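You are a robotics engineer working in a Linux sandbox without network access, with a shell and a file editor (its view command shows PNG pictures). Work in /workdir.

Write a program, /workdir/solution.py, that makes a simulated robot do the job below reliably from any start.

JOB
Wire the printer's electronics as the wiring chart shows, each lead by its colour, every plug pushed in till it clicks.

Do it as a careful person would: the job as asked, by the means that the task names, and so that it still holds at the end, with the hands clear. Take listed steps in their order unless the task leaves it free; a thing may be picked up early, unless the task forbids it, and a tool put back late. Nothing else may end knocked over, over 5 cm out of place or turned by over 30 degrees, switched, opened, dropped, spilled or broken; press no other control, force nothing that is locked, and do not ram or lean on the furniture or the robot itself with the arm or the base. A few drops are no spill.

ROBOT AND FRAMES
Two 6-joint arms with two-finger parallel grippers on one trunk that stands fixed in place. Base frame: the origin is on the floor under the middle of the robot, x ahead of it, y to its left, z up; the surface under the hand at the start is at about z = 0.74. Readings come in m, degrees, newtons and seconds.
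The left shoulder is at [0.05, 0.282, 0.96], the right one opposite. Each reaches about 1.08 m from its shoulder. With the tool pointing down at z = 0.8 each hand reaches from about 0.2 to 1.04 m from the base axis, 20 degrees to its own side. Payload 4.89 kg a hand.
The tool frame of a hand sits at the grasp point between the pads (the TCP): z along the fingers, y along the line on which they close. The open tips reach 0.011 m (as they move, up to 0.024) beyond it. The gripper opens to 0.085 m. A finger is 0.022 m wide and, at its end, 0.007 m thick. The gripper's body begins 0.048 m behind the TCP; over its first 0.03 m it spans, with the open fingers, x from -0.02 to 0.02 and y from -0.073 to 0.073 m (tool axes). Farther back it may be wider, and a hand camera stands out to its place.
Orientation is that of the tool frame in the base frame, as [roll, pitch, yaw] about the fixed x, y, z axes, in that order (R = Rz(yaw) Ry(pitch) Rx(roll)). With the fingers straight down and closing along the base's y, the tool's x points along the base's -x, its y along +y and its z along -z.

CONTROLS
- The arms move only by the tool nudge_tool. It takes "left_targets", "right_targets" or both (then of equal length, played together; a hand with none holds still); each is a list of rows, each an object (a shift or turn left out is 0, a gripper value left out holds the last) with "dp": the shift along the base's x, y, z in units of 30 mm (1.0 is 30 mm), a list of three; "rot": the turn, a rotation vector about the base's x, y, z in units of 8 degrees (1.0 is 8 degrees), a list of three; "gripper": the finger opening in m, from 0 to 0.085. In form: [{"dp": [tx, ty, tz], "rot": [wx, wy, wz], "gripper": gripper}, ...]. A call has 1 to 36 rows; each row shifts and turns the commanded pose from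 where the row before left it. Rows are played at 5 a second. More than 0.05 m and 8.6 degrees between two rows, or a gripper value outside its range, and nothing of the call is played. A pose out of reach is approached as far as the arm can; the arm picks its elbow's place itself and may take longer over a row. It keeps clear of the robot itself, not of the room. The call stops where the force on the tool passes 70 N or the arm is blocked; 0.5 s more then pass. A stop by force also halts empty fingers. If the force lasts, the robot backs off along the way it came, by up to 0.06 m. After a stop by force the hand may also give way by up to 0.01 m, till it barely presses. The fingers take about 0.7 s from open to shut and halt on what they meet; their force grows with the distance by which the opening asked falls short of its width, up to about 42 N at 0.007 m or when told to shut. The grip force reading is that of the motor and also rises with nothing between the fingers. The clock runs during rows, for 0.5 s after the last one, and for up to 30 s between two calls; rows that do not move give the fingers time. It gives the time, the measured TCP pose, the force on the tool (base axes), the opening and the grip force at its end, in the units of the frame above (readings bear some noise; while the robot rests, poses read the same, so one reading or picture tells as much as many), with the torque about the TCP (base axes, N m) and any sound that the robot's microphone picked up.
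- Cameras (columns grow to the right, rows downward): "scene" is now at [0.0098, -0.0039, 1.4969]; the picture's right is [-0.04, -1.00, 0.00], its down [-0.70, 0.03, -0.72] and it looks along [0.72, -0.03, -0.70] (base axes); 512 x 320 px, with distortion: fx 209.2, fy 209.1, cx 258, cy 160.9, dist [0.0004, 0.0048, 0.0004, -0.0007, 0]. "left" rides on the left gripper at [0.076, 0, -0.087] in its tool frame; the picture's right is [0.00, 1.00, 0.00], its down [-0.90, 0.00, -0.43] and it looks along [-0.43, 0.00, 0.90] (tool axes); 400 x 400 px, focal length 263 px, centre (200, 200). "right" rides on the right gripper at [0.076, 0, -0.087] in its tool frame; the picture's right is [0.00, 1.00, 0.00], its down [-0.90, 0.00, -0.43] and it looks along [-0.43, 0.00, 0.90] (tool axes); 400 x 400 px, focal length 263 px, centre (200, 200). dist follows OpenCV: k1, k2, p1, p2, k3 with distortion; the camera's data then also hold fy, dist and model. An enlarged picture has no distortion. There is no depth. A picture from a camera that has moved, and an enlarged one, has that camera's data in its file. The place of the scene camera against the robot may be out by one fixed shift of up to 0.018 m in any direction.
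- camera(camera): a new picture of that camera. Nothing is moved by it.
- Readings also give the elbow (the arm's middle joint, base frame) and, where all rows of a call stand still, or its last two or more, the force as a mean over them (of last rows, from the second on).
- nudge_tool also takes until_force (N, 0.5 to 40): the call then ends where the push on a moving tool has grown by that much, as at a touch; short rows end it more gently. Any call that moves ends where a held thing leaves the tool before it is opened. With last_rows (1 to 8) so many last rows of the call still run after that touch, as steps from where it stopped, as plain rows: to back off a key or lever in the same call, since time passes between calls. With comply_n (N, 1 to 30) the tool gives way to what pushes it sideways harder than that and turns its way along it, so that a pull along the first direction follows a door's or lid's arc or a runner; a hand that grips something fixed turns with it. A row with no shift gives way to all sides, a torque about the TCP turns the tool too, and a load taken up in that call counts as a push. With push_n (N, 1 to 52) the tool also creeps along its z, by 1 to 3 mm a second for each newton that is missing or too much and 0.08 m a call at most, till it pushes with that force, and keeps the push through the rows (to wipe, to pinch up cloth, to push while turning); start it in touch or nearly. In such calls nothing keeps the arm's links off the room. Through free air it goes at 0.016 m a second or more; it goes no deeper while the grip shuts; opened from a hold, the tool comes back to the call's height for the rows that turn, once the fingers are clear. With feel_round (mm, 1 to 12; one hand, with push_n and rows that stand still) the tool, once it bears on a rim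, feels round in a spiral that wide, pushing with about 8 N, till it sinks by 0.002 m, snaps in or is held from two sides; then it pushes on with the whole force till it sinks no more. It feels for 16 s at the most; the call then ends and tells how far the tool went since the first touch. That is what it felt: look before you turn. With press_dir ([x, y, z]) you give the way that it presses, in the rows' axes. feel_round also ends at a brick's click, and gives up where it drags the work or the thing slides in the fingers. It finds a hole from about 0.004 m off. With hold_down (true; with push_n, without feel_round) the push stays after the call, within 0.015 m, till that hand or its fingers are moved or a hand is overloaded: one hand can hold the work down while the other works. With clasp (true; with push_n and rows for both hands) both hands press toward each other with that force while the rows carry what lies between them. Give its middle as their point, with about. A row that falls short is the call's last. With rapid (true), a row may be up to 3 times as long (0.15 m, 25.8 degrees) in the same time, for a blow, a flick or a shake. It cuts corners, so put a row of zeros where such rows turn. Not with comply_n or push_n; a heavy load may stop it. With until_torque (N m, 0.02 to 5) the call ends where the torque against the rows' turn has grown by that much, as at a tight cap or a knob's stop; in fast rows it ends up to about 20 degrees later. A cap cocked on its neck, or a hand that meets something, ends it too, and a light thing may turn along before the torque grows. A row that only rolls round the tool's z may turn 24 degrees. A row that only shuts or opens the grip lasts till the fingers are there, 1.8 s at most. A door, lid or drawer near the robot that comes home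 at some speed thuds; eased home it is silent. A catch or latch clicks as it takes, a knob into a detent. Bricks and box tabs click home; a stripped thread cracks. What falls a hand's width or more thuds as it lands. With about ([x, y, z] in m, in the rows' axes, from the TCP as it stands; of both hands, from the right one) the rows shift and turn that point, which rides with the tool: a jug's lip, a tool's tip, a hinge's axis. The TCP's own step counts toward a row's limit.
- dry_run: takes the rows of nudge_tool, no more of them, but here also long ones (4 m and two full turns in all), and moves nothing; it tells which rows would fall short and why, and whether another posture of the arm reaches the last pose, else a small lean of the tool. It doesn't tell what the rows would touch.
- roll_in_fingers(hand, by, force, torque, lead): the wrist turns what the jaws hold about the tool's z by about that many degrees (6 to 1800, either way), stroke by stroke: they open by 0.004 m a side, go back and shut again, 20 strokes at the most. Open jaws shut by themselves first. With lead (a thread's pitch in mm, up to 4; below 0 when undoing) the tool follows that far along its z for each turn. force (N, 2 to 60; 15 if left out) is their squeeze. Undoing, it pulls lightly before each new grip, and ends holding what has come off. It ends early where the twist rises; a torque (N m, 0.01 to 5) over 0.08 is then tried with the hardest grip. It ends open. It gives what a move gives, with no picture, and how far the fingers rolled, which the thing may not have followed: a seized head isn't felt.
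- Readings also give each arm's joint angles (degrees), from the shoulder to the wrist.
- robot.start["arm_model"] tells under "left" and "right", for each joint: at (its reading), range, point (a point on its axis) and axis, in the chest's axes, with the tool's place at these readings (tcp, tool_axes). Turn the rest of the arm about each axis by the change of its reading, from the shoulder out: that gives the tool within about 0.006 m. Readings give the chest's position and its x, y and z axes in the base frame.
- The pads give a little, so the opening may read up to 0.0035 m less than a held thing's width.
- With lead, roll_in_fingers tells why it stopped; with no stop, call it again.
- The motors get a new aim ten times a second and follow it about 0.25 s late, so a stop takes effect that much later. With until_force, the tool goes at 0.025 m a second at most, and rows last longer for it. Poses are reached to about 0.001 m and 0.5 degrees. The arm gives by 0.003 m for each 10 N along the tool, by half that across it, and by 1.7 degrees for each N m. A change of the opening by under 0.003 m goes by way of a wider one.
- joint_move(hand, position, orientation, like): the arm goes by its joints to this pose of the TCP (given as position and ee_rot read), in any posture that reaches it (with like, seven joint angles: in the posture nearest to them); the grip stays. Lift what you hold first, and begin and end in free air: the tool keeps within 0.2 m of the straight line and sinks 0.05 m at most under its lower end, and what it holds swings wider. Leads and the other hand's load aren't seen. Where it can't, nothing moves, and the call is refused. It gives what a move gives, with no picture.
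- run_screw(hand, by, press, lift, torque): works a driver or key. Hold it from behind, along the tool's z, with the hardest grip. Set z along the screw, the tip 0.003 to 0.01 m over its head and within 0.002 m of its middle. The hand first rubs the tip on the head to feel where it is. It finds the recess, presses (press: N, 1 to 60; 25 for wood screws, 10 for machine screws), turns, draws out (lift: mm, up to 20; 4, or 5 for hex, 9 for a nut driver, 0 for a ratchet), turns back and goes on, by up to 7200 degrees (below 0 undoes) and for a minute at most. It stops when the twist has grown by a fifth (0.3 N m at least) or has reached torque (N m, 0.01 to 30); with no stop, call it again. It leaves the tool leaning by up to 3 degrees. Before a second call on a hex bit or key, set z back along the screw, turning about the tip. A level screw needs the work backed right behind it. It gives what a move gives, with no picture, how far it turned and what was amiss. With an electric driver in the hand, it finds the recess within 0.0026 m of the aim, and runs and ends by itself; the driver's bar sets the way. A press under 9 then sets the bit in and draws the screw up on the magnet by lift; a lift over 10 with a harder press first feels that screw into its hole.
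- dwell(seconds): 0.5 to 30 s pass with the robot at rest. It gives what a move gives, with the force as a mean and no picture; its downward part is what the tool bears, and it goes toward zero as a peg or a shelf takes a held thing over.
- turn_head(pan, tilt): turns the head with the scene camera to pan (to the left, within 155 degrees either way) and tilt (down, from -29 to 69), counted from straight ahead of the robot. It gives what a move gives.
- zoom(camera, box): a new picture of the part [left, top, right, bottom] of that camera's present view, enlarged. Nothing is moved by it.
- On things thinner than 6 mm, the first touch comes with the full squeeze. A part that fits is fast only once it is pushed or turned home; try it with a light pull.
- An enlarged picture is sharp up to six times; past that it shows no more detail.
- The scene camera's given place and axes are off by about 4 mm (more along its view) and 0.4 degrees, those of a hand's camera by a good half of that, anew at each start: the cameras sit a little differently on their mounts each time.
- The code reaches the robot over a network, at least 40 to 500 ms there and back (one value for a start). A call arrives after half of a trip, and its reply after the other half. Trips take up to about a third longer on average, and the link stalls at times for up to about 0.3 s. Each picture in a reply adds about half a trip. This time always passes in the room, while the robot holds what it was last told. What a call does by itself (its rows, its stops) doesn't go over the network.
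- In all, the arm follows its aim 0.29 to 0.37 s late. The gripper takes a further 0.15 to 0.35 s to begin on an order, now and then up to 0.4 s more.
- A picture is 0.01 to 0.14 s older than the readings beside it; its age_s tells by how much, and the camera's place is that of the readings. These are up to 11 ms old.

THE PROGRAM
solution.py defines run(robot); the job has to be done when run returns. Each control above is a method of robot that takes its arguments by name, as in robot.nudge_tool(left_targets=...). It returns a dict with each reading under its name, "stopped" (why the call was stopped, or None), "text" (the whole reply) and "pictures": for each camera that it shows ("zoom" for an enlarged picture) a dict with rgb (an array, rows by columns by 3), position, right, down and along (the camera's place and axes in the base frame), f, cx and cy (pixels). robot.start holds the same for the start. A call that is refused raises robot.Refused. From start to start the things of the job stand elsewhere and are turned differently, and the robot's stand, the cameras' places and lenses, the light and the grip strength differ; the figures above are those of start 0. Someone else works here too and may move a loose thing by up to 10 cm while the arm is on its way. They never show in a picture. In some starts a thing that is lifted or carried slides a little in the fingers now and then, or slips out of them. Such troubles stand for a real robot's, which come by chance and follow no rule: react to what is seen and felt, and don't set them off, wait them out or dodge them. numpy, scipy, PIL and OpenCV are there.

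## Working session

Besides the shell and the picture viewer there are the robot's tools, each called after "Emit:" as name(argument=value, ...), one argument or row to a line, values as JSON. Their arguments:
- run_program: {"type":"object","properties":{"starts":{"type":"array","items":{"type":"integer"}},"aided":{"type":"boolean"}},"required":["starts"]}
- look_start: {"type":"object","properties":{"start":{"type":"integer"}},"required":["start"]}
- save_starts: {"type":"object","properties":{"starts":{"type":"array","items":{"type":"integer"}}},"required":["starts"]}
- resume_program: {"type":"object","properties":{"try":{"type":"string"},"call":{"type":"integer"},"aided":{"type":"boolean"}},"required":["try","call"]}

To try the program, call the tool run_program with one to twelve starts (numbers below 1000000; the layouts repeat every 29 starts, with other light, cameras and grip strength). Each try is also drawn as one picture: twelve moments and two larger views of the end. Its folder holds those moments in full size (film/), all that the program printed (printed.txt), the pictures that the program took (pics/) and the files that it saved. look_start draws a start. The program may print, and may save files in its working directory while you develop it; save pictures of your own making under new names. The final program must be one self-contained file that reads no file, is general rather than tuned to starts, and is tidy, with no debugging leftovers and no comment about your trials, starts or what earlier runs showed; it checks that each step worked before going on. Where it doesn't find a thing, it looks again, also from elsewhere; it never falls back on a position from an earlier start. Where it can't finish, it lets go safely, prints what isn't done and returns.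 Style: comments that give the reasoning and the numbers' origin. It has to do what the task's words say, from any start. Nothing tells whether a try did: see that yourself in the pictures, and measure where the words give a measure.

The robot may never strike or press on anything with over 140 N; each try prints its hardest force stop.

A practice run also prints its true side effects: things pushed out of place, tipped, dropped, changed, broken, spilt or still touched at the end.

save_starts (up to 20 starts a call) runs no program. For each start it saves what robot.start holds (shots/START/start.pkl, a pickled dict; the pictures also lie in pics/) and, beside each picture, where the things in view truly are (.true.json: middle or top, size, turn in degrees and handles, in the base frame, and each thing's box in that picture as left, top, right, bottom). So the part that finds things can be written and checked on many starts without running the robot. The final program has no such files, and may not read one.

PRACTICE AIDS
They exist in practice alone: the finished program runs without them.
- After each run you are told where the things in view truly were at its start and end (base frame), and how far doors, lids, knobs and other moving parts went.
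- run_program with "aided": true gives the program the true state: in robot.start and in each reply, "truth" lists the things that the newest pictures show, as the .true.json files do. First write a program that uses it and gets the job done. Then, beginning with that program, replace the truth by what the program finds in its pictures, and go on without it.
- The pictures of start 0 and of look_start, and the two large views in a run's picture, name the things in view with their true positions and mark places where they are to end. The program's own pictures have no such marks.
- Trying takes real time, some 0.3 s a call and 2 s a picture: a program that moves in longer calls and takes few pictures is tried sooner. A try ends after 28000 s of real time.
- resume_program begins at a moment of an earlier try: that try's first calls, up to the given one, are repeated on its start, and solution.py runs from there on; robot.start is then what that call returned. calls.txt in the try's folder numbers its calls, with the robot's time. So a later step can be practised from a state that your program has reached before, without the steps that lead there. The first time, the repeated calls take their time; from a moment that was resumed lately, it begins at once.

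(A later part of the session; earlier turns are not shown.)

```bash
cd /workdir/dev; cat p2_board.py p3_leads.py
```

```text
# ---------------------------------------------------------------- the board

def spot_board(bot):
    """The board's rough pose from the scene camera, by its plywood and three circuit boards."""
    level, cell = TABLE + 0.025, 0.004
    view = bot.picture("scene", box_corners([0.55, -0.6, level], [1.2, 0.75, level]), "board")
    table = np.median(tint(view.flatten(np.array([0.5, -0.3, TABLE]), [0, 0.01, 0], [0.01, 0, 0],
                                        (60, 25))).reshape(-1, 3), 0)
    red_green, blue_green, _ = np.moveaxis(tint(view.rgb) - table, -1, 0)
    masks = np.stack([(blue_green < -0.3) & (red_green > 0.1) & (red_green < 0.6),
                      (blue_green < -0.3) & (red_green < -0.15),
                      red_green > 0.7,
                      blue_green > 0.2], -1).astype(np.float32)
    # Plywood, green, red and blue board as (x from, x to, y from, y to) in the board's frame.
    patches = [(0.0, 0.11, -0.345, 0.345), (0.005, 0.11, -0.102, 0.102),
               (0.005, 0.092, -0.300, -0.212), (0.005, 0.092, 0.206, 0.268)]
    x, y = np.meshgrid(np.arange(-0.02, 0.13, cell), np.arange(-0.37, 0.37, cell), indexing="ij")
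    model = np.stack([(x >= a) & (x <= b) & (y >= c) & (y <= d) for a, b, c, d in patches], -1)
    model[..., 0] &= ~model[..., 1:].any(-1)
    best = (0.0, None)
    for yaw in range(-20, 21):
        area = Pose([0.85, 0.05, level], frame(yaw))
        corner = np.array([-0.35, -0.8, 0])
        flat = view.flatten(area.at(corner), area.axes[:, 1] * cell, area.axes[:, 0] * cell, (400, 175), masks)
        _, score, _, (column, row) = cv2.minMaxLoc(
            cv2.matchTemplate(flat, model.astype(np.float32), cv2.TM_CCOEFF_NORMED))
        if score > best[0]:
            place = area.at(corner + [row * cell + 0.02, column * cell + 0.37, 0])
            best = score, Pose([place[0], place[1], TABLE + MOUTH_HEIGHT], area.axes)
    log("spot_board", best)  #DBG
    return best[1] if best[0] > 0.4 else None


def mouth_in(view, mouth, slack):
    """The pixel of a white socket's dark mouth (13.6 x 6 mm) within slack of its pose, or None."""
    cell = 0.00025
    y, z = np.meshgrid(np.arange(-40, 41) * cell, np.arange(-26, 27) * cell)
    blur = max(0.0006, 0.5 * np.linalg.norm(mouth.place - view.pose.place) / view.f) / cell
    model = ndimage.gaussian_filter(((abs(y) > 0.0068) | (abs(z) > 0.003)).astype(np.float32), blur)
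    reach = int(slack / cell)
    flat = view.flatten(mouth.at([0, -(40 + reach) * cell, -(26 + reach) * cell]), mouth.axes[:, 1] * cell,
                        mouth.axes[:, 2] * cell, (81 + 2 * reach, 53 + 2 * reach))
    flat = ndimage.gaussian_filter(flat.mean(-1, dtype=np.float32), 0.0004 / cell)
    scores = cv2.matchTemplate(flat, model, cv2.TM_CCOEFF_NORMED)
    _, score, _, (column, row) = cv2.minMaxLoc(scores)
    if score < 0.8 or not (0 < column < 2 * reach and 0 < row < 2 * reach):
        return None
    peak = [(a - c) / (2 * (a - 2 * b + c))
            for a, b, c in (scores[row, column - 1:column + 2], scores[row - 1:row + 2, column])]
    return view.project(mouth.at([0, (column + peak[0] - reach) * cell, (row + peak[1] - reach) * cell]))


def socket_pose(board, name):
    return board * Pose([0, SOCKET_Y[name], 0])


def fit_board(board, views, errors, slack):
    """Fits the board's pose and the cameras' mounting errors to the mouths seen in the views.

    Returns the board, the errors and how many mouths each camera contributed."""
    cameras = list(errors)
    sightings = []
    for camera, view in views:
        view.correct(errors[camera])
        mouths = {name: socket_pose(board, name) for name in WHITE_SOCKETS}
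        found = {name: mouth_in(view, mouth, slack) for name, mouth in mouths.items()
                 if view.shows(mouth.at([[0, 0.012, 0], [0, -0.012, 0]]), 4).all()}
        found = {name: pixel for name, pixel in found.items() if pixel is not None}
        if found:
            sightings.append((camera, view, np.array([[0, SOCKET_Y[name], 0] for name in found]),
                              np.array(list(found.values()))))
    # The task states how far the mounts may be off; the scene camera has an extra fixed shift.
    spread = np.concatenate([[0.01] * 3 + [0.007] * 3 if camera == "scene" else
                             [0.002, 0.002, 0.003] + [0.004] * 3 for camera in cameras])

    def unpack(v):
        return Pose(v[:3], frame(v[3])), dict(zip(cameras, (v[4:] * spread).reshape(-1, 6)))

    def misfit(v):
        pose, trial = unpack(v)
        parts = [[(v[2] - TABLE - MOUTH_HEIGHT) / 0.001], v[4:] / 2]
        for camera, view, points, pixels in sightings:
            # The hands' places are read to 0.1 mm; a scene camera pixel spans about 1 mm.
            noise = 0.0004 if camera == "scene" else 0.0001
            depth = view.correct(trial[camera]).pose.local(pose.at(points))[:, 2:]
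            parts.append(((view.project(pose.at(points)) - pixels) * depth / view.f / noise / 2).ravel())
        return np.concatenate(parts)

    begin = np.concatenate([board.place, [board.yaw], np.concatenate(list(errors.values())) / spread])
    fit = least_squares(misfit, begin, loss="soft_l1", x_scale=[1e-3] * 3 + [0.1] + [1] * len(spread))
    counts = {camera: sum(len(s[2]) for s in sightings if s[0] == camera) for camera in cameras}
    log("fit_board", unpack(fit.x)[0], counts, "rms", np.sqrt(np.mean(fit.fun[19:] ** 2)), "max", np.abs(fit.fun[19:]).max(), {c: np.round(np.r_[e[:3] * 1000, np.degrees(e[3:])], 2) for c, e in unpack(fit.x)[1].items()})  #DBG
    return *unpack(fit.x), counts


def measure_board(bot):
    """Finds the board to about 0.3 mm and calibrates the cameras on it.  None if it isn't found."""
    board = spot_board(bot)
    if board is None:
        return None
    views = [("scene", bot.picture("scene", board.at(box_corners([0, y - 0.17, 0], [0, y + 0.17, 0])), "cal"))
             for y in (-0.07, 0.19)]
    board, bot.errors, _ = fit_board(board, views, bot.errors, 0.012)
    bot.wall = board.place[1] + 0.72
    for hand in HANDS:
        # A mounting error turns with the hand while the board stays, so views from very
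        # different directions tell the two apart.
        y = 0.10 if hand == "left" else -0.07
        for yaw, slope, distance in ((-40, 50, 0.25), (0, 62, 0.24), (40, 45, 0.25), (0, 22, 0.22)):
            poses = [bot.aim(hand, board.at([0, y + SIDE[hand] * aside, 0]), board.yaw + yaw, slope, distance, 10)
                     for aside in np.arange(0, 0.2, 0.02)]
            pose = next((pose for pose in poses if bot.reaches(hand, pose)), None)
            if pose is not None:
                bot.move(hand, pose, opening=0.085)
                middle = board.local(pose.at(bot.mounts[hand].place))[1] + distance * np.sin(np.radians(yaw)) * np.cos(np.radians(slope))
                views.append((hand, bot.picture(hand, board.at([[0, middle - 0.13, 0], [0, middle + 0.13, 0]]), "cal")))
        bot.park(hand)
    keep("calviews", (board.place, board.axes))  #DBG
    for slack in (0.016, 0.003):
        board, bot.errors, counts = fit_board(board, views, bot.errors, slack)
    return board if min(counts.values()) >= 5 else None


# ---------------------------------------------------------------- the leads in pictures

# Each colour's chroma (see tint) less that of the table, as measured in both kinds of camera.
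CHROMA = {"red": (1.2, -0.25), "green": (-0.67, -0.73), "blue": (-0.30, 0.45), "yellow": (0.34, -1.26)}
# A plug's frame: origin in the middle of its 24 x 16 x 12 mm body, x towards the tip.  The
# black plug is round and 12 mm thick.  All were measured in enlarged pictures.
TIP_LENGTH = {"red": 0.008, "green": 0.008, "blue": 0.008, "yellow": 0.011, "black": 0.0095}
PLUG_WIDTH = {"red": 0.016, "green": 0.016, "blue": 0.016, "yellow": 0.016, "black": 0.012}
BODY_END, RELIEF_END, PLUG_RADIUS, CABLE_RADIUS = 0.012, 0.022, 0.006, 0.002


def plug_parts(colour):
    """The corners of the plug's coloured parts: body, strain relief and the cable's first 8 mm."""
    ring = np.array([frame(0, 0, turn)[:, 1] for turn in range(0, 360, 30)])

    def rod(*sections):
        return np.concatenate([ring * radius + [x, 0, 0] for x, radius in sections])

    if colour == "black":
        body = rod((BODY_END, 0.0055), (0.0115, PLUG_RADIUS), (-0.0105, PLUG_RADIUS), (-0.0125, 0.004))
    else:
        body = np.concatenate([box_corners([-0.0115, -0.008, -0.005], [BODY_END, 0.008, 0.005]),
                               box_corners([-0.0105, -0.008, -PLUG_RADIUS], [0.011, 0.008, PLUG_RADIUS])])
    return [body, rod((-0.011, 0.0035), (-RELIEF_END, 0.0027)),
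            rod((-RELIEF_END, CABLE_RADIUS), (-RELIEF_END - 0.008, CABLE_RADIUS))]


def ramp(values, low, high):
    return np.clip((values - low) / (high - low), 0, 1)


def sort_colours(tints, table, chroma, cell, close):
    """How much each cell is of each lead's colour, from 0 to 1.  table marks cells that may be table."""
    offset, brightness = tints[..., :2] - chroma, tints[..., 2]
    maps = {}
    for colour, (a, b) in CHROMA.items():
        along, across = (offset @ np.array(v, np.float32) / (a * a + b * b) for v in ((a, b), (b, -a)))
        maps[colour] = ramp(along - abs(across), 0.3, 0.7)
    # Black is darker than the table round it and about 0.2 warmer; a shadow keeps the table's hue.
    plain = table & (np.linalg.norm(offset, axis=-1) < 0.12)
    level = np.percentile(brightness[plain], 70) if plain.any() else brightness.max()
    weight = (plain & (abs(brightness - level) < 0.45)).astype(np.float32)
    window = (int(0.06 / cell),) * 2
    around = level + cv2.blur(weight * (brightness - level), window) / (cv2.blur(weight, window) + 0.01)
    darkness, warmth = around - brightness, offset @ np.array([0.8, -0.6], np.float32)
    coloured = cv2.dilate(ramp(np.linalg.norm(offset, axis=-1), 0.35, 0.45), np.ones((3, 3)))
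    # From afar a thin cable's hue is blurred away, but so are the deep shadows along the leads.
    deep = ramp(darkness, 1.4, 1.8) if close else ramp(darkness, 0.5, 0.8)
    maps["black"] = np.maximum(ramp(darkness, 0.25, 0.5) * ramp(warmth, 0.04, 0.12), deep) * (1 - coloured)
    return maps


class Ground:
    """Views from one place, laid on the xy plane of a pose in cells and sorted by the leads' colours."""

    def __init__(self, views, plane, low, high, cell, edge=None, chroma=None):
        """edge is a pose whose x = 0 ends the table; chroma is the table's, if it is known."""
        self.plane, self.low, self.cell = plane, np.array(low, float), cell
        self.eye = plane.local(views[0].pose.place)
        shape = tuple(((high - self.low) / cell).astype(int))
        self.grid = np.moveaxis(np.indices(shape), 0, -1)
        self.seen = np.zeros(shape, bool)
        self.maps = {colour: np.zeros(shape, np.float32) for colour in CHART}
        table = np.ones(shape, bool) if edge is None else edge.local(self.places(self.grid))[..., 0] < 0
        layout = self.places([0, 0]), plane.axes[:, 1] * cell, plane.axes[:, 0] * cell, shape[::-1]
        for view in views:
            pixels_per_cell = cell * view.f / np.linalg.norm(view.pose.place - self.places(np.array(shape) / 2))
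            tints = tint(view.flatten(*layout, cv2.GaussianBlur(view.rgb, (0, 0), max(0.5, 0.4 * pixels_per_cell))))
            free = np.zeros(view.rgb.shape[:2], np.float32)
            free[:view.free_rows] = 1
            shown = view.flatten(*layout, free) > 0.99
            if not (shown & table).any():
                continue
            self.chroma = np.median(tints[shown & table], 0)[:2] if chroma is None else chroma
            close = cell / pixels_per_cell < 0.0006
            for colour, values in sort_colours(tints, shown & table, self.chroma, cell, close).items():
                self.maps[colour][shown] = values[shown]
            self.seen |= shown
        self.table = table & self.seen
        self.things = np.minimum(sum(self.maps.values()), 1) * self.table

    def places(self, cells):
        flat = self.low + np.asarray(cells) * self.cell
        return self.plane.at(np.concatenate([flat, 0 * flat[..., :1]], -1))

    def cells(self, points):
        """Where points appear on the plane, as seen from the camera."""
        rays = self.plane.local(points) - self.eye
        return (self.eye[:2] - rays[..., :2] * self.eye[2] / rays[..., 2:] - self.low) / self.cell

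    def sample(self, values, cells):
        return ndimage.map_coordinates(values, np.moveaxis(cells, -1, 0), order=1)

    def outside(self, parts, pose, cells):
        """How far (m) cells lie outside the outline of convex parts at this pose; below 0 inside."""
        distances = []
        for part in parts:
            corners = self.cells(pose.at(part))
            hull = corners[cv2.convexHull(corners.astype(np.float32), returnPoints=False)[:, 0]]
            normals = (np.roll(hull, -1, 0) - hull) @ [[0, -1], [1, 0]]
            normals /= np.linalg.norm(normals, axis=1, keepdims=True) + 1e-9
            distances.append((cells @ normals.T - (hull * normals).sum(1)).max(-1))
        return np.min(distances, 0) * self.cell

    def matcher(self, colour, place, radius):
        """A function that gives the misfit between a plug's outline and the cells round a place.

        Cells of other colours count for nothing, as they may hide the plug."""
        middle, reach = self.cells(place).astype(int), int(radius / self.cell)
        window = tuple(slice(max(0, m - reach), max(0, m + reach)) for m in middle)
        cells = self.grid[window][self.seen[window]]
        own = self.maps[colour][tuple(cells.T)]
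        weight = np.clip(1 + own - self.things[tuple(cells.T)], 0, 1)
        parts = plug_parts(colour)

        def misfit(pose):
            inside = np.clip(0.5 - self.outside(parts, pose, cells) / (2 * self.cell), 0, 1)
            return weight * (inside - own)

        return misfit

    def likeness(self, colour, pose):
        """How well the colour fills the plug's outline and ends at it, up to 1."""
        cells = self.cells(pose.place).astype(int) + self.offsets(0.04)
        distance = self.outside(plug_parts(colour), pose, cells)
        own, things = self.sample(self.maps[colour], cells), self.sample(self.things, cells)
        inside, rim = distance < -0.001, (distance > 0.0012) & (distance < 0.004)
        return (own + 0.5 * np.maximum(things - own, 0))[inside].mean() - own[rim].mean()

    def offsets(self, radius):
        reach = int(radius / self.cell)
        return np.moveaxis(np.indices((2 * reach + 1,) * 2), 0, -1).reshape(-1, 2) - reach

    def plugs(self, colour, count):
        """The poses of up to count plugs of this colour that lie on the table, the clearest first."""
        # A 10 mm square fits inside a plug's body, even in part under a cable, but inside no cable.
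        filled = cv2.blur(self.maps[colour], (int(0.010 / self.cell),) * 2)
        filled *= ndimage.binary_dilation(self.table, iterations=int(0.008 / self.cell))
        solid = cv2.GaussianBlur(filled, (0, 0), 0.004 / self.cell)
        found = []
        for _ in range(count + 2):
            peak = np.array(np.unravel_index(np.argmax(solid), solid.shape))
            if solid[tuple(peak)] < 0.45:
                break
            pose = self.fit_plug(colour, self.places(peak))
            score = self.likeness(colour, pose)
            solid[np.linalg.norm(self.grid - peak, axis=-1) * self.cell < (0.019 if score > 0.7 else 0.01)] = 0
            if score > 0.55 and all(np.linalg.norm(pose.place - other.place) > 0.01 for _, other in found):
                found.append((score, pose))
            self.scores = getattr(self, "scores", []) + [(colour, round(float(score), 2), round(float(filled[tuple(peak)]), 2))]  #DBG
        return [pose for _, pose in sorted(found, key=lambda item: -item[0])[:count]]

    def fit_plug(self, colour, spot):
        """The lying plug that best explains the coloured patch at this spot of the plane."""
        ray = self.plane.at(self.eye) - spot
        middle = spot + ray * (PLUG_RADIUS - CABLE_RADIUS) / ray[2]
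        misfit = self.matcher(colour, middle, 0.034)

        def lying(v):
            return Pose(middle + [v[0] / 1000, v[1] / 1000, 0], frame(v[2]))

        trials = sorted(range(0, 360, 20), key=lambda yaw: np.sum(misfit(lying([0, 0, yaw])) ** 2))
        fits = [least_squares(lambda v: misfit(lying(v)), [0.0, 0.0, yaw], x_scale=[1, 1, 4], ftol=1e-3, max_nfev=15)
                for yaw in trials[:3]]
        return lying(min(fits, key=lambda fit: fit.cost).x)

    def clutter(self, pose, low, high, parts):
        """The area (mm2) that other things than these parts cover in a rectangle on the table."""
        x, y = np.meshgrid(*(np.arange(a, b, 0.001) for a, b in zip(low, high)))
        points = pose.at(np.stack([x, y, 0 * x], -1).reshape(-1, 3))
        cells = (self.plane.local(points)[:, :2] - self.low) / self.cell
        return self.sample(self.things, cells)[self.outside(parts, pose, cells) > 0.002].sum()

    def covered(self, colour, pose):
        """The area (mm2) of other colours on a plug's body."""
        cells = self.cells(pose.place).astype(int) + self.offsets(0.03)
        cells = cells[self.outside(plug_parts(colour)[:1], pose, cells) < -0.001]
        other = self.sample(self.things, cells) - self.sample(self.maps[colour], cells)
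        return np.maximum(other, 0).sum() * (self.cell * 1000) ** 2

    def follow(self, colour, start, yaw, length):
        """Points 8 mm apart along a cable from start on, by a beam search that bridges crossings."""
        stride = 0.008 / self.cell
        own = cv2.GaussianBlur(self.maps[colour], (0, 0), 0.001 / self.cell)
        worth = np.maximum(own, 0.35 * self.things) * self.table - 0.4
        turns = np.radians(np.arange(-35, 36, 5))
        paths, headings, scores = self.cells(start)[None, None], np.radians([yaw - self.plane.yaw]), np.zeros(1)
        best = (0.0, paths[0])
        for _ in range(int(length / 0.008)):
            headings = (headings[:, None] + turns).ravel()
            scores = (scores[:, None] - 0.5 * turns ** 2).ravel()
            paths = np.repeat(paths, len(turns), 0)
            steps = stride * np.stack([np.cos(headings), np.sin(headings)], -1)
            scores += np.mean([self.sample(worth, paths[:, -1] + part * steps) for part in (0.33, 0.67, 1)], 0)
            paths = np.concatenate([paths, (paths[:, -1] + steps)[:, None]], 1)
            order = np.argsort(-scores)
            _, distinct = np.unique(np.round(paths[order, -1]), axis=0, return_index=True)
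            kept = order[np.sort(distinct)[:60]]
            paths, headings, scores = paths[kept], headings[kept], scores[kept]
            if scores[0] > best[0]:
                best = scores[0], paths[0]
        return self.places(best[1])

    def cable_at(self, colour, spot):
        """The pose of the cable where it passes within 8 mm of a spot, along it as the spot is; or None."""
        for radius in (0.012, 0.010):
            cells = self.cells(spot.place).astype(int) + self.offsets(radius)
            points = self.places(cells[self.sample(self.maps[colour], cells) > 0.5])
            points = points[np.linalg.norm(points - spot.place, axis=1) < radius]
            if len(points) * self.cell ** 2 < 40e-6:
                return None
            spread, axes = np.linalg.eigh(np.cov(points[:, :2].T))
            along = axes[:, 1] * np.sign(axes[:, 1] @ spot.axes[:2, 0])
            spot = Pose(points.mean(0), frame(np.degrees(np.arctan2(along[1], along[0]))))
        # A strip 4 mm wide has a standard deviation of 1.2 mm across it.
        return spot if spread[0] < 0.002 ** 2 else None
```

```bash
cd /workdir/dev; cat p4_plan.py
```

```text
# ---------------------------------------------------------------- planning

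CABLE_LENGTH = 0.36     # Between the strain reliefs.
CARRY_HEIGHT = 0.064    # Of a carried plug's axis: its underside clears the sockets, 0.056 high.
PLUG_PLAY, CABLE_PLAY = 0.008, 0.009    # By how much the fingers open wider than what they take.
TILTS = (20, 10, 30, 0)                 # Fingers that lean forward reach farther and see the plug better.
CABLE_PIECE = [box_corners([-0.02, -0.003, -0.002], [0.02, 0.003, 0.002])]


def hand_points(opening):
    """Points on the outside of a hand and its wrist, as measured in pictures of it."""
    half = opening / 2
    # Height above the fingertips, half the extent along x, half the extent along y.
    sections = [(0.0, 0.011, half + 0.007), (0.009, 0.011, half + 0.014), (0.022, 0.011, half + 0.014),
                (0.036, 0.013, half + 0.014), (0.041, 0.014, half + 0.024), (0.046, 0.014, half + 0.032),
                (0.054, 0.015, half + 0.037), (0.062, 0.016, half + 0.041), (0.075, 0.017, half + 0.049),
                (0.092, 0.018, half + 0.058), (0.11, 0.054, 0.045), (0.2, 0.06, 0.06), (0.32, 0.07, 0.07)]
    points = [[x * i, y * j, z] for z, x, y in sections for i in (-1, 0, 1) for j in (-1, -0.6, 0, 0.6, 1)]
    camera = box_corners([-0.1, -0.02, 0.108], [-0.062, 0.02, 0.141])
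    return np.concatenate([points, camera]) - FINGERTIP * UP


def grasp_pose(thing, tilt, radius):
    """The hand pose that takes a thing of this radius, the fingers' lowest corner 0.8 mm over the table.

    The pads sit 2 mm back, so that they stay behind the front of a plug's body."""
    tips = [-0.002, 0, 0.0008 - radius + 0.011 * abs(np.sin(np.radians(tilt)))]
    return thing * Pose(tips, frame(0, tilt)) * Pose(FINGERTIP * UP)


def look_pose(grasp, tilt):
    """Above the grasp, high enough for the camera to see all the plug behind the fingers."""
    return grasp.shifted(UP * max(0.055, 0.09 - 0.00175 * tilt))


def trail(chain, goals):
    """Where a cable's far end comes to lie, and its heading, when its near end is led to the goals.

    The cable is taken as a chain of stiff links, each of which follows the one before it."""
    lengths = np.linalg.norm(np.diff(chain, axis=0), axis=1)
    points = np.repeat(chain[:, None], len(goals), 1)
    for part in np.linspace(0, 1, 25)[1:]:
        points[0] = chain[0] + part * (goals - chain[0])
        for i, length in enumerate(lengths):
            link = points[i + 1] - points[i]
            points[i + 1] = points[i] + link * length / np.linalg.norm(link, axis=1, keepdims=True)
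    return points[-1], np.degrees(np.arctan2(link[:, 1], link[:, 0]))


@dataclass
class Step:
    """Something to do with a lead.

    "insert" takes a plug to the socket named by goal, "shift" lays it down at the pose goal, and
    "tow" pinches the cable at spot and draws it to the pose goal, so that the plug follows."""
    kind: str
    cost: float
    colour: str
    plug: Pose
    hand: str
    tilt: float
    goal: object
    spot: Pose = None


class Planner:
    """Knows the board and what is plugged in, and chooses the next step from a view of the table."""

    def __init__(self, bot, board):
        self.bot, self.board = bot, board
        self.table = board.shifted(-MOUTH_HEIGHT * UP)
        self.plugged = set()
        self.failures = []

    def open_sockets(self, colour):
        return [name for name in CHART[colour] if name not in self.plugged]

    def failed(self, kind, colour, place):
        """How often a step of this kind went wrong at this place."""
        return sum(k == kind and c == colour and np.linalg.norm(p - place) < 0.012 for k, c, p in self.failures)

    def hits(self, pose, opening):
        """Whether a hand at this pose comes within 3 mm of the board or of what is on or behind it."""
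        boxes = [([0.005, -0.35, -1], [0.12, 0.35, 0.021]),     # The plywood.
                 ([0.02, -0.35, -1], [0.12, 0.35, 0.095]),      # The motors and circuit boards.
                 ([0.10, -0.70, -1], [0.40, 0.70, 0.28])]       # The chart.
        boxes += [([0, y - 0.013, 0.02], [0.03, y + 0.013, 0.057]) for y in SOCKET_Y.values()]
        boxes += [([-0.045, SOCKET_Y[name] - 0.008, 0.036], [0, SOCKET_Y[name] + 0.008, 0.05])
                  for name in self.plugged]
        low, high = np.array(boxes).transpose(1, 0, 2)
        points = (self.table.inverse() * pose).at(hand_points(opening))[:, None]
        return np.any(np.all((points > low - 0.003) & (points < high + 0.003), -1))

    def can_take(self, hand, thing, tilt, radius, opening):
        grasp = grasp_pose(thing, tilt, radius)
        return (self.bot.reaches(hand, grasp) and self.bot.reaches(hand, look_pose(grasp, tilt))
                and not self.hits(grasp, opening))

    def grasps(self, colour, plug):
        """The hands and tilts with which a plug can be taken."""
        return [(hand, tilt) for hand in HANDS for tilt in TILTS
                if self.can_take(hand, plug, tilt, PLUG_RADIUS, PLUG_WIDTH[colour] + PLUG_PLAY)]

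    def hindrance(self, ground, colour, plug):
        """The area (mm2) of other things on a plug and where the fingers come down beside it."""
        reach = (PLUG_WIDTH[colour] + PLUG_PLAY) / 2 + 0.008
        return (ground.clutter(plug, [-0.014, -reach], [0.008, reach], plug_parts(colour))
                + ground.covered(colour, plug))

    def approach(self, colour, name):
        """A plug's poses on the way into a socket: where it is inspected over bare table, then nearer."""
        other = [SOCKET_Y[n] - SOCKET_Y[name] for n in CHART[colour] if n != name and n in self.plugged]
        mouth, up = socket_pose(self.board, name), CARRY_HEIGHT - MOUTH_HEIGHT
        # With the other end plugged in, staying nearer to it keeps the cable slack.
        return [mouth * Pose([-0.135, 0.3 * sum(other), up]), mouth * Pose([-0.065, 0, 0.7 * up]),
                mouth * Pose([-BODY_END - TIP_LENGTH[colour] - 0.012, 0, 0]), mouth * Pose([-BODY_END, 0, 0])]

    def carry_cost(self, hand, tilt, plug, stops):
        """The effort of carrying a plug through these poses; infinite where the arm can't."""
        lifted = plug.shifted(UP * (CARRY_HEIGHT - PLUG_RADIUS))
        poses = [grasp_pose(stop, tilt, PLUG_RADIUS) for stop in (lifted, *stops)]
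        if not all(self.bot.reaches(hand, pose) for pose in poses[::-1]):
            return np.inf
        postures = np.array([arm_posture(hand, pose)[:2] for pose in
                             poses + way_between(hand, poses[0], poses[1], 0.1)[::3]])
        if postures[:, 0].max() > 0.98:
            return np.inf
        return (np.linalg.norm(stops[-1].place - plug.place) + abs(postures[1, 1] - postures[0, 1]) / 900
                + 4 * max(0, postures[:, 0].max() - 0.93) + abs(tilt - TILTS[0]) / 100)

    def insertions(self, colour, plug):
        steps = [Step("insert", self.carry_cost(hand, tilt, plug, self.approach(colour, name)),
                      colour, plug, hand, tilt, name)
                 for hand, tilt in self.grasps(colour, plug) for name in self.open_sockets(colour)]
        return [step for step in steps if np.isfinite(step.cost)]

    def slack(self, colour, points, length):
        """How much of this length of cable is to spare between its plugged end and these points."""
        for name in set(CHART[colour]) & self.plugged:
            anchor = socket_pose(self.board, name).at([-BODY_END - RELIEF_END - 0.03, 0, -0.02])
            return length - 0.05 - np.linalg.norm(points - anchor, axis=-1)
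        return np.full(np.shape(points)[:-1], 1.0)

    def room(self, ground, colour, plug, cable):
        """A function for the cost of leaving a plug at places: 0 in the open, up to 2 among other things."""
        own = np.zeros(ground.seen.shape, np.uint8)
        cv2.circle(own, tuple(int(v) for v in ground.cells(plug.place)[::-1]), int(0.024 / ground.cell), 1, -1)
        cv2.polylines(own, [ground.cells(cable)[:, ::-1].astype(np.int32)], False, 1, int(0.012 / ground.cell))
        taken = (ground.things - own * ground.maps[colour] > 0.6) | ~ground.table
        clearance = ndimage.distance_transform_edt(~ndimage.binary_opening(taken, np.ones((2, 2)))) * ground.cell

        def cost(places):
            x, y, _ = np.moveaxis(self.table.local(places), -1, 0)
            free = ground.sample(clearance, (ground.plane.local(places)[..., :2] - ground.low) / ground.cell)
            # Within 0.1 m of the board its plugs hinder the hand; the table ends 0.48 m before it.
            return (2 * ramp(-free, -0.045, -0.01) + 4 * ramp(x, -0.095, -0.04)
                    + 4 * ramp(-x, 0.33, 0.42) + 4 * ramp(abs(y - 0.03), 0.3, 0.45))

        return cost

    def shifts(self, ground, colour, plug, cable):
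        """The best way to lay a plug down where a hand can take it to its socket, as a list."""
        grasps = self.grasps(colour, plug)
        room = self.room(ground, colour, plug, cable[:12])
        places = self.table.at([[x, y, PLUG_RADIUS] for x in np.arange(-0.33, -0.1, 0.02)
                                for y in np.arange(-0.3, 0.35, 0.02)])
        costs = room(places) + 2 * np.linalg.norm(places - plug.place, axis=1)
        costs[self.slack(colour, places, CABLE_LENGTH - 0.04) < 0] = np.inf
        steps = []
        for i in np.argsort(costs)[:60:3] if grasps else []:
            if not np.isfinite(costs[i]) or (steps and costs[i] > min(step.cost for step in steps)):
                break
            for yaw in (0, 50, -50, 100, -100):
                goal = Pose(places[i], frame(self.board.yaw + yaw))
                if self.slack(colour, goal.at([-RELIEF_END - 0.03, 0, 0]), CABLE_LENGTH - 0.05) < 0:
                    continue
                stops = [goal.shifted(UP * (CARRY_HEIGHT - PLUG_RADIUS)), goal]
                cost, hand, tilt = min((self.carry_cost(h, t, plug, stops), h, t) for h, t in grasps)
                onward = [step.cost for step in self.insertions(colour, goal)] if np.isfinite(cost) else []
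                if onward:
                    steps.append(Step("shift", costs[i] + cost + min(onward), colour, plug, hand, tilt, goal))
        return sorted(steps, key=lambda step: step.cost)[:1]

    def tows(self, ground, colour, plug, cable):
        """Ways to draw a plug into the open by its cable, one for each place where that can be pinched."""
        opening = 2 * CABLE_RADIUS + CABLE_PLAY
        pulls = np.array([frame(yaw)[:, 0] * distance for yaw in range(0, 360, 15)
                          for distance in (0.05, 0.08, 0.11, 0.15, 0.19, 0.24, 0.3)])
        steps = []
        # The first 30 mm of cable are off the table.
        for i in range(4, len(cable) - 1):
            along = cable[i - 1] - cable[i + 1]
            spots = [Pose(cable[i], frame(np.degrees(np.arctan2(along[1], along[0])) + turn)) for turn in (0, 180)]
            if ground.clutter(spots[0], [-0.015, -0.015], [0.015, 0.015], CABLE_PIECE) > 12:
                continue
            pinches = [(hand, tilt, spot) for tilt in (0, 10, 20) for hand in HANDS for spot in spots
                       if self.can_take(hand, spot, tilt, CABLE_RADIUS, opening)]
            if not pinches:
                continue
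            chain = np.concatenate([cable[i:2:-4], plug.at([[-RELIEF_END, 0, 0], [0, 0, 0]])])
            chain[:, 2] = cable[i, 2]
            goals = cable[i] + pulls
            ends, _ = trail(chain, goals)
            room = self.room(ground, colour, plug, cable[:i + 5])
            costs = (room(ends) + 0.3 * room(goals) + 6 * np.linalg.norm(pulls, axis=1) + 0.02 * i
                     + 2 * ramp(-np.linalg.norm(ends - plug.place, axis=1), -0.04, -0.02)
                     + 1.5 * self.failed("tow", colour, cable[i]))
            costs[(self.slack(colour, goals, CABLE_LENGTH - 0.008 * i) < 0)
                  | (self.table.local(goals)[:, 0] > -0.08)] = np.inf
            for k in np.argsort(costs)[:10]:
                able = [(hand, tilt, spot) for hand, tilt, spot in pinches
                        if self.can_take(hand, spot.shifted(pulls[k]), tilt, CABLE_RADIUS, opening)]
                if able and np.isfinite(costs[k]):
                    hand, tilt, spot = min(able, key=lambda a: a[1] / 50 + abs(wrap(a[2].yaw)) / 900 + arm_posture(
                        a[0], grasp_pose(a[2], a[1], CABLE_RADIUS))[0])
                    steps.append(Step("tow", costs[k] + tilt / 50, colour, plug, hand, tilt,
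                                      spot.shifted(pulls[k]), spot))
                    steps[-1].end = ends[k]  #DBG
                    break
        return steps

    def cable_of(self, ground, colour, plug):
        return ground.follow(colour, plug.at([-RELIEF_END, 0, 0]), plug.yaw + 180, 0.22)

    def step_for(self, ground, colour, plugs):
        """The best step for a lead: straight into a socket if a plug lies free, else a step towards that."""
        steps, trouble = [], []
        for plug in plugs:
            trouble.append(3 * ramp(self.hindrance(ground, colour, plug), 8, 25)
                           + 1.2 * self.failed("take", colour, plug.place))
            for step in self.insertions(colour, plug):
                # The plug nearer the board goes first, so that its cable doesn't cross the other.
                step.cost += (trouble[-1] + 0.6 * self.failed(step.hand, colour, plug.place)
                              - 3 * (self.table.local(plug.place)[0] - max(self.table.local(p.place)[0] for p in plugs)))
                steps.append(step)
        log("  plugs", colour, [self.table.inverse() * p for p in plugs], "trouble", np.round(trouble, 1), "direct", min([s.cost for s in steps], default=None))  #DBG
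        for ways, effort, share in ((self.shifts, 1.0, 1), (self.tows, 1.5, 0)):
            if min((step.cost for step in steps), default=np.inf) > effort + 0.5:
                for plug, extra in zip(plugs, trouble):
                    for step in ways(ground, colour, plug, self.cable_of(ground, colour, plug)):
                        step.cost = effort + 0.4 * step.cost + share * extra
                        steps.append(step)
        return min(steps, key=lambda step: step.cost, default=None)

    def next_step(self, ground):
        """Leads come away from the board first; then those nearest to it go in, before others cover them."""
        begun = [colour for colour in CHART if len(self.open_sockets(colour)) == 1]
        leads = {colour: ground.plugs(colour, len(self.open_sockets(colour)))
                 for colour in CHART if self.open_sockets(colour)}
        setbacks = {colour: sum(c == colour for _, c, _ in self.failures) for colour in leads}
        order = sorted((colour for colour in leads if leads[colour]), key=lambda colour: (
            setbacks[colour] // 4, colour not in begun, -max(self.table.local(p.place)[0] for p in leads[colour])))
        for colour in order:
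            for plug in leads[colour]:
                if colour not in begun and setbacks[colour] < 4 and not self.grasps(colour, plug):
                    steps = self.tows(ground, colour, plug, self.cable_of(ground, colour, plug))
                    if steps:
                        return min(steps, key=lambda step: step.cost)
        for colour in order:
            step = self.step_for(ground, colour, leads[colour])
            if step:
                return step
        return None
```

```bash
cd /workdir/dev; cat p5_act.py; cat ld.py show.sh build.sh last.sh; ls /workdir/runs; ls /workdir/runs/012_start5 | head -30
```

```text
# ---------------------------------------------------------------- the work

class Wiring(Planner):
    """Carries out the steps, and checks each."""

    def survey(self):
        """The table before the board, as the scene camera sees it in two enlarged pictures."""
        views = [self.bot.picture("scene", self.table.at(box_corners([-0.4, y - 0.25, 0], [0.02, y + 0.25, 0])), "survey")
                 for y in (-0.22, 0.25)]
        return Ground(views, self.table.shifted(CABLE_RADIUS * UP), [-0.47, -0.6], [0.03, 0.62], 0.001, self.table)

    def look(self, step, thing, radius, opening):
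        """Brings the hand over a thing, and returns what its camera sees there; None if it can't."""
        grasp = grasp_pose(thing, step.tilt, radius)
        if not self.bot.move(step.hand, look_pose(grasp, step.tilt), opening=opening):
            self.failures.append((step.hand, step.colour, step.plug.place))
            return None
        view = self.bot.picture(step.hand, thing.at(box_corners([-0.045, -0.045, 0], [0.045, 0.045, 0])), "pre")
        plane = thing.shifted(UP * (CABLE_RADIUS - radius))
        ground = Ground([view], plane, [-0.06, -0.06], [0.06, 0.06], 0.0007, self.table)
        return ground if ground.table.any() else None

    def lower(self, hand, goal, force):
        """Goes down to the goal, the last 14 mm gently.  Returns how far above it something was touched."""
        self.bot.move(hand, goal.shifted(0.014 * UP), step=0.02)
        self.bot.move(hand, goal, step=0.003, until_force=force)
        return self.bot.pose(hand).place[2] - goal.place[2]

    def take_plug(self, step):
        """Looks closely at a plug and grips it.  Returns its pose in the hand, or None."""
        bot, hand, colour, plug = self.bot, step.hand, step.colour, step.plug
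        opening = PLUG_WIDTH[colour] + PLUG_PLAY
        # The lead may have been moved since the survey; a plug found nearby gets a second look.
        for _ in range(3):
            ground = self.look(step, plug, PLUG_RADIUS, opening)
            seen = ground.plugs(colour, 2) if ground else []
            seen = min(seen, key=lambda p: np.linalg.norm(p.place - plug.place), default=None)
            log("  seen", seen and plug.inverse() * seen, ground and getattr(ground, "scores", None), seen and self.hindrance(ground, colour, seen), self.truly(colour, seen))  #DBG
            if seen is None or not self.can_take(hand, seen, step.tilt, PLUG_RADIUS, opening):
                return None
            moved = np.linalg.norm(seen.place - plug.place) > 0.01 or abs(wrap(seen.yaw - plug.yaw)) > 12
            plug = seen
            if not moved:
                break
        if np.linalg.norm(plug.place - step.plug.place) > 0.02 or (
                self.hindrance(ground, colour, plug) > 25 and not self.failed("take", colour, step.plug.place)):
            return None
        self.chroma = ground.chroma
        if self.lower(hand, grasp_pose(plug, step.tilt, PLUG_RADIUS), 5) > 0.004:
            return None
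        width = bot.grip(hand, 0)
        if not -0.0025 < width - PLUG_WIDTH[colour] < 0.0012:
            bot.grip(hand, opening)
            return None
        # The pads centre and align the plug; the table has kept it level and at its height.
        now = bot.pose(hand)
        held = now.inverse() * plug
        return Pose(held.place * [1, 0, 1], frame(0, -angles(now.axes)[1]))

    def inspect(self, hand, colour, held, direction):
        """Fits the plug in the hand's own picture: how far (m) it lies along direction, and its pitch.

        Returns None if the plug isn't there."""
        plug = self.bot.pose(hand) * held
        view = self.bot.picture(hand, plug.at(box_corners([-0.03, -0.012, -0.012], [0.025, 0.012, 0.012])), "held")
        view.free_rows = len(view.rgb)
        half = PLUG_WIDTH[colour] / 2 - 0.001
        ground = Ground([view], plug, [-0.05, -half], [0.05, half], 0.0004, chroma=self.chroma)
        misfit = ground.matcher(colour, plug.place, 0.05)

        def errors(v):
            return misfit(plug * Pose(np.array(direction) * v[0] / 1000, frame(0, v[1])))

        begin = min(([shift, pitch] for shift in range(-8, 9, 2) for pitch in range(-20, 21, 5)),
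                    key=lambda v: np.sum(errors(v) ** 2))
        fit = least_squares(errors, np.array(begin, float), x_scale=[1, 2], ftol=1e-4, max_nfev=20)
        log("  inspect", colour, np.round(fit.x, 2), "area", round(2 * fit.cost * 0.16, 1), self.truly(colour, plug))  #DBG
        self.last_fit = plug, fit.x, direction  #DBG
        keep("f%04d" % self.bot.count, (colour, (plug.place, plug.axes), fit.x, direction, self.chroma))  #DBG
        return (fit.x[0] / 1000, fit.x[1]) if 2 * fit.cost * ground.cell ** 2 < 100e-6 else None

    def truly(self, colour, pose):  #DBG
        T = self.bot.readings.get("truth")  #DBG
        if not T or pose is None: return ""  #DBG
        out = []  #DBG
        for t in (T["things"] if isinstance(T, dict) else T):  #DBG
            if t["name"] == colour + " plug":  #DBG
                d = pose.local(t["centre"]) + [0.005 - TIP_LENGTH[colour] / 2, 0, 0]  #DBG
                if np.linalg.norm(d) < 0.03: out.append((np.round(d * 1000, 1), round(wrap(t.get("yaw", 0) + 90 - pose.yaw)), t.get("tilt"), t.get("size"), t.get("foot_top_z")))  #DBG
        return "TRUE %s" % out  #DBG

    def holds(self, hand, colour):
        return self.bot.opening(hand) > PLUG_WIDTH[colour] - 0.004

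    def lift(self, hand, held):
        """The hand's pose with the plug raised to the height at which it is carried."""
        now = self.bot.pose(hand)
        return now.shifted(UP * max(0, CARRY_HEIGHT - self.table.local(now.at(held.place))[2]))

    def lay_down(self, hand, colour, held, goal):
        there = goal * held.inverse()
        self.bot.move(hand, self.lift(hand, held), there.shifted(UP * (CARRY_HEIGHT - PLUG_RADIUS)), step=0.03)
        self.lower(hand, there.shifted(-0.001 * UP), 3)
        self.bot.grip(hand, PLUG_WIDTH[colour] + PLUG_PLAY)

    def push_home(self, hand, colour, name, held):
        """Pushes a plug that stands before its socket in.  Returns whether it clicked and is seated."""
        bot, mouth = self.bot, socket_pose(self.board, name)
        inward = mouth.axes[:, 0]

        def gap():
            return -mouth.local((bot.pose(hand) * held).at([BODY_END, 0, 0]))[0]

        before = mouth * Pose([-BODY_END - TIP_LENGTH[colour] - 0.003, 0, 0]) * held.inverse()
        bot.move(hand, before, step=0.01)
        bot.settle(hand, before, mouth.axes.T[1:])
        bot.sounds.clear()
        log("  before", np.round(mouth.local((bot.pose(hand) * held).place) * 1000, 1))  #DBG
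        # A plug slides in against 8 to 10 N, so 18 N means that it is home or has missed the mouth.
        bot.play(hand, [{"dp": list(inward * 0.002 / 0.03)}] * int((gap() + 0.007) / 0.002), until_force=18)
        log("  pushed", round(gap() * 1000, 1), np.round(mouth.local((bot.pose(hand) * held).place) * 1000, 1), bot.sounds)  #DBG
        if not any("snap" in sound for sound in bot.sounds):
            bot.play(hand, [REST] * 2, push_n=20, feel_round=4, press_dir=list(inward))
            log("  felt", round(gap() * 1000, 1), np.round(mouth.local((bot.pose(hand) * held).place) * 1000, 1), bot.sounds)  #DBG
        return any("snap" in sound for sound in bot.sounds) and gap() < 0.004

    def insert(self, step):
        bot, hand, colour, name = self.bot, step.hand, step.colour, step.goal
        held = self.take_plug(step)
        if held is None:
            return False
        # On the table only the plug's place along its axis is open; later it can only have sunk or tipped.
        first = self.inspect(hand, colour, held, [1, 0, 0])
        if first:
            held = held * Pose([first[0], 0, 0])
        far, near, close, _ = self.approach(colour, name)
        for _ in range(2):
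            bot.move(hand, self.lift(hand, held), far * held.inverse(), step=0.03)
            if not self.holds(hand, colour):
                break
            slid = self.inspect(hand, colour, held, [0, 0, 1])
            now_held = held
            if first and slid and (abs(slid[0]) > 0.0004 or abs(slid[1] - first[1]) > 2):
                now_held = held * Pose(slid[0] * UP, frame(0, slid[1] - first[1]))
                log("  SLID", slid)  #DBG
            bot.move(hand, near * now_held.inverse(), close * now_held.inverse(), step=0.02)
            if not self.holds(hand, colour):
                break
            if self.push_home(hand, colour, name, now_held):
                self.plugged.add(name)
                bot.grip(hand, PLUG_WIDTH[colour] + PLUG_PLAY)
                return True
            bot.move(hand, bot.pose(hand).shifted(-0.025 * self.board.axes[:, 0]), step=0.004)
        if self.holds(hand, colour):
            self.lay_down(hand, colour, held, far.shifted(UP * (PLUG_RADIUS - CARRY_HEIGHT)))
        else:
            bot.grip(hand, PLUG_WIDTH[colour] + PLUG_PLAY)
        return False

    def shift(self, step):
        held = self.take_plug(step)
        if held is not None:
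            self.lay_down(step.hand, step.colour, held, step.goal)
        return held is not None

    def tow(self, step):
        bot, hand = self.bot, step.hand
        opening = 2 * CABLE_RADIUS + CABLE_PLAY
        ground = self.look(step, step.spot, CABLE_RADIUS, opening)
        spot = ground and ground.cable_at(step.colour, step.spot)
        log("  cable", spot and step.spot.inverse() * spot)  #DBG
        if spot is None or not self.can_take(hand, spot, step.tilt, CABLE_RADIUS, opening - 0.004):
            return False
        # The cable is so thin that the fingers have to stand on the table.
        if self.lower(hand, grasp_pose(spot, step.tilt, CABLE_RADIUS).shifted(-0.002 * UP), 2) > 0.005:
            return False
        pinched = bot.grip(hand, 0) > 0.0005
        if pinched:
            now = bot.pose(hand)
            there = now.shifted(step.goal.place - step.spot.place)
            bot.move(hand, now.shifted(0.025 * UP), there.shifted(0.025 * UP), there.shifted(0.002 * UP), step=0.015)
            bot.picture(hand, bot.pose(hand).at(box_corners([-0.1, -0.1, -0.024], [0.1, 0.1, -0.024])), "towed")  #DBG
        bot.grip(hand, opening)
        return pinched

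    def work(self):
        for _ in range(24):
            if len(self.plugged) == len(SOCKET_Y):
                return
            began = time.process_time()  #DBG
            step = self.next_step(self.survey())
            keep("s%04d" % self.bot.count, dict(board=(self.board.place, self.board.axes), plugged=set(self.plugged), failures=list(self.failures)))  #DBG
            if step is None:
                log("NO STEP")  #DBG
                return
            log("STEP #%d" % self.bot.count, step.kind, step.colour, step.hand, step.tilt, "cost %.2f" % step.cost, "plug", self.table.inverse() * step.plug, "goal", step.goal if isinstance(step.goal, str) else self.table.inverse() * step.goal, "spot", step.spot and self.table.inverse() * step.spot, "end", step.spot and self.table.local(step.end), "cpu %.1f" % (time.process_time() - began))  #DBG
            done = getattr(self, step.kind)(step)
            log("DONE" if done else "FAILED", step.kind, step.colour)  #DBG
            if not done:
                self.failures.append(("tow", step.colour, step.spot.place) if step.kind == "tow"
                                     else ("take", step.colour, step.plug.place))
            self.bot.park(step.hand)


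def run(robot):
    bot = Robot(robot)
    for hand in HANDS:
        bot.park(hand)
    board = measure_board(bot)
    if board is None:
        print("Not done: the board with the sockets was not found, and no lead is plugged in.")
        return
    wiring = Wiring(bot, board)
    wiring.work()
    wiring.survey()  #DBG
    missing = [f"{colour} lead to {name}" for colour in CHART for name in wiring.open_sockets(colour)]
    print("Not done: " + ", ".join(missing) + "." if missing else "All ten plugs have clicked in.")
import sys,glob,pickle,os
sys.path.insert(0,'/workdir/dev')
from util import sheet
os.makedirs('/tmp/w',exist_ok=True); os.chdir('/tmp/w')
for _f in sorted(glob.glob('/workdir/dev/p[0-9]_*.py')): exec(compile(open(_f).read(),_f,'exec'))
def loadv(f):
    d=pickle.load(open(f,'rb')); v=View(d['picture']).correct(d['error']); v.d=d; v.free_rows=d.get('free_rows',len(v.rgb))
    v.tool=None if d['tool'] is None else Pose(*d['tool']); return v
import json,time
def true_plugs(T,colour):
    out=[]
    for t in (T["things"] if isinstance(T,dict) else T):
        if t["name"]==colour+" plug":
            p=Pose(t["centre"],frame(t["yaw"]+90)); out.append(p.shifted(p.axes[:,0]*(0.005-TIP_LENGTH[colour]/2)))
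    return out
def draw_plug(v,colour,pose,im=None,c=(255,0,255)):
    im=v.rgb.copy() if im is None else im
    for part in plug_parts(colour):
        h=cv2.convexHull(np.round(v.project(pose.at(part))*16).astype(np.int32))
        cv2.polylines(im,[h],True,c,1,cv2.LINE_AA,4)
    return im
def paint(g):
    im=np.zeros(g.seen.shape+(3,))+60*g.table[...,None]
    for c,rgb in dict(red=(255,0,0),green=(0,255,0),blue=(0,80,255),yellow=(255,255,0),black=(255,255,255)).items(): im+=g.maps[c][...,None]*rgb
    return np.clip(im,0,255).astype(np.uint8)[::-1,::-1].copy()
#!/bin/bash
# summary of a run's log
grep -vE '^   #[0-9]+ picture|^fit_board|^spot_board' $1/log.txt | awk '/^   #/{ if ($0 ~ /pop|thud|leant|reach|blocked|slip|left the|snap|scrap/ && $0 !~ /until_force.: 18/) {sub(/ \{.*\}/,""); print}; next} {print}' | sed -E 's/ 0\.00[26]0 \|/ |/g; s/ -?0\.0 -?0\.0\]/]/g; s/spot None end None //; s/array//g; s/np.float64//g; s/, \[0.01[26], 0.012, 0.04[0-9]\]//g; s/\[\(.[a-z]+., ([0-9.]+), [0-9.]+\)(, \([^)]*\))*\]/\1/' | cut -c1-${2:-200}
#!/bin/bash
cd /workdir/dev; cat p[0-9]_*.py $1 > ../solution.py; python3 -c "import ast;ast.parse(open('../solution.py').read())"
#!/bin/bash
ls -d /workdir/runs/* | tail -${1:-1}
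002_start1
003_start0
004_start1
004_start10
004_start11
004_start12
004_start2
004_start3
004_start4
004_start5
004_start6
004_start7
004_start8
004_start9
005_start0
006_start0
007_start0
008_start0
009_start0
010_start0
010_start5
010_start7
011_start0
012_start0
012_start5
012_start7
calls.txt
calviews.pkl
f0053.pkl
f0055.pkl
f0073.pkl
f0075.pkl
f0093.pkl
f0095.pkl
f0108.pkl
f0110.pkl
f0134.pkl
f0136.pkl
f0152.pkl
f0154.pkl
f0179.pkl
f0190.pkl
f0192.pkl
f0216.pkl
f0218.pkl
f0231.pkl
f0233.pkl
f0247.pkl
f0249.pkl
film
film.png
log.txt
pics
printed.txt
s0025.pkl
s0036.pkl
```

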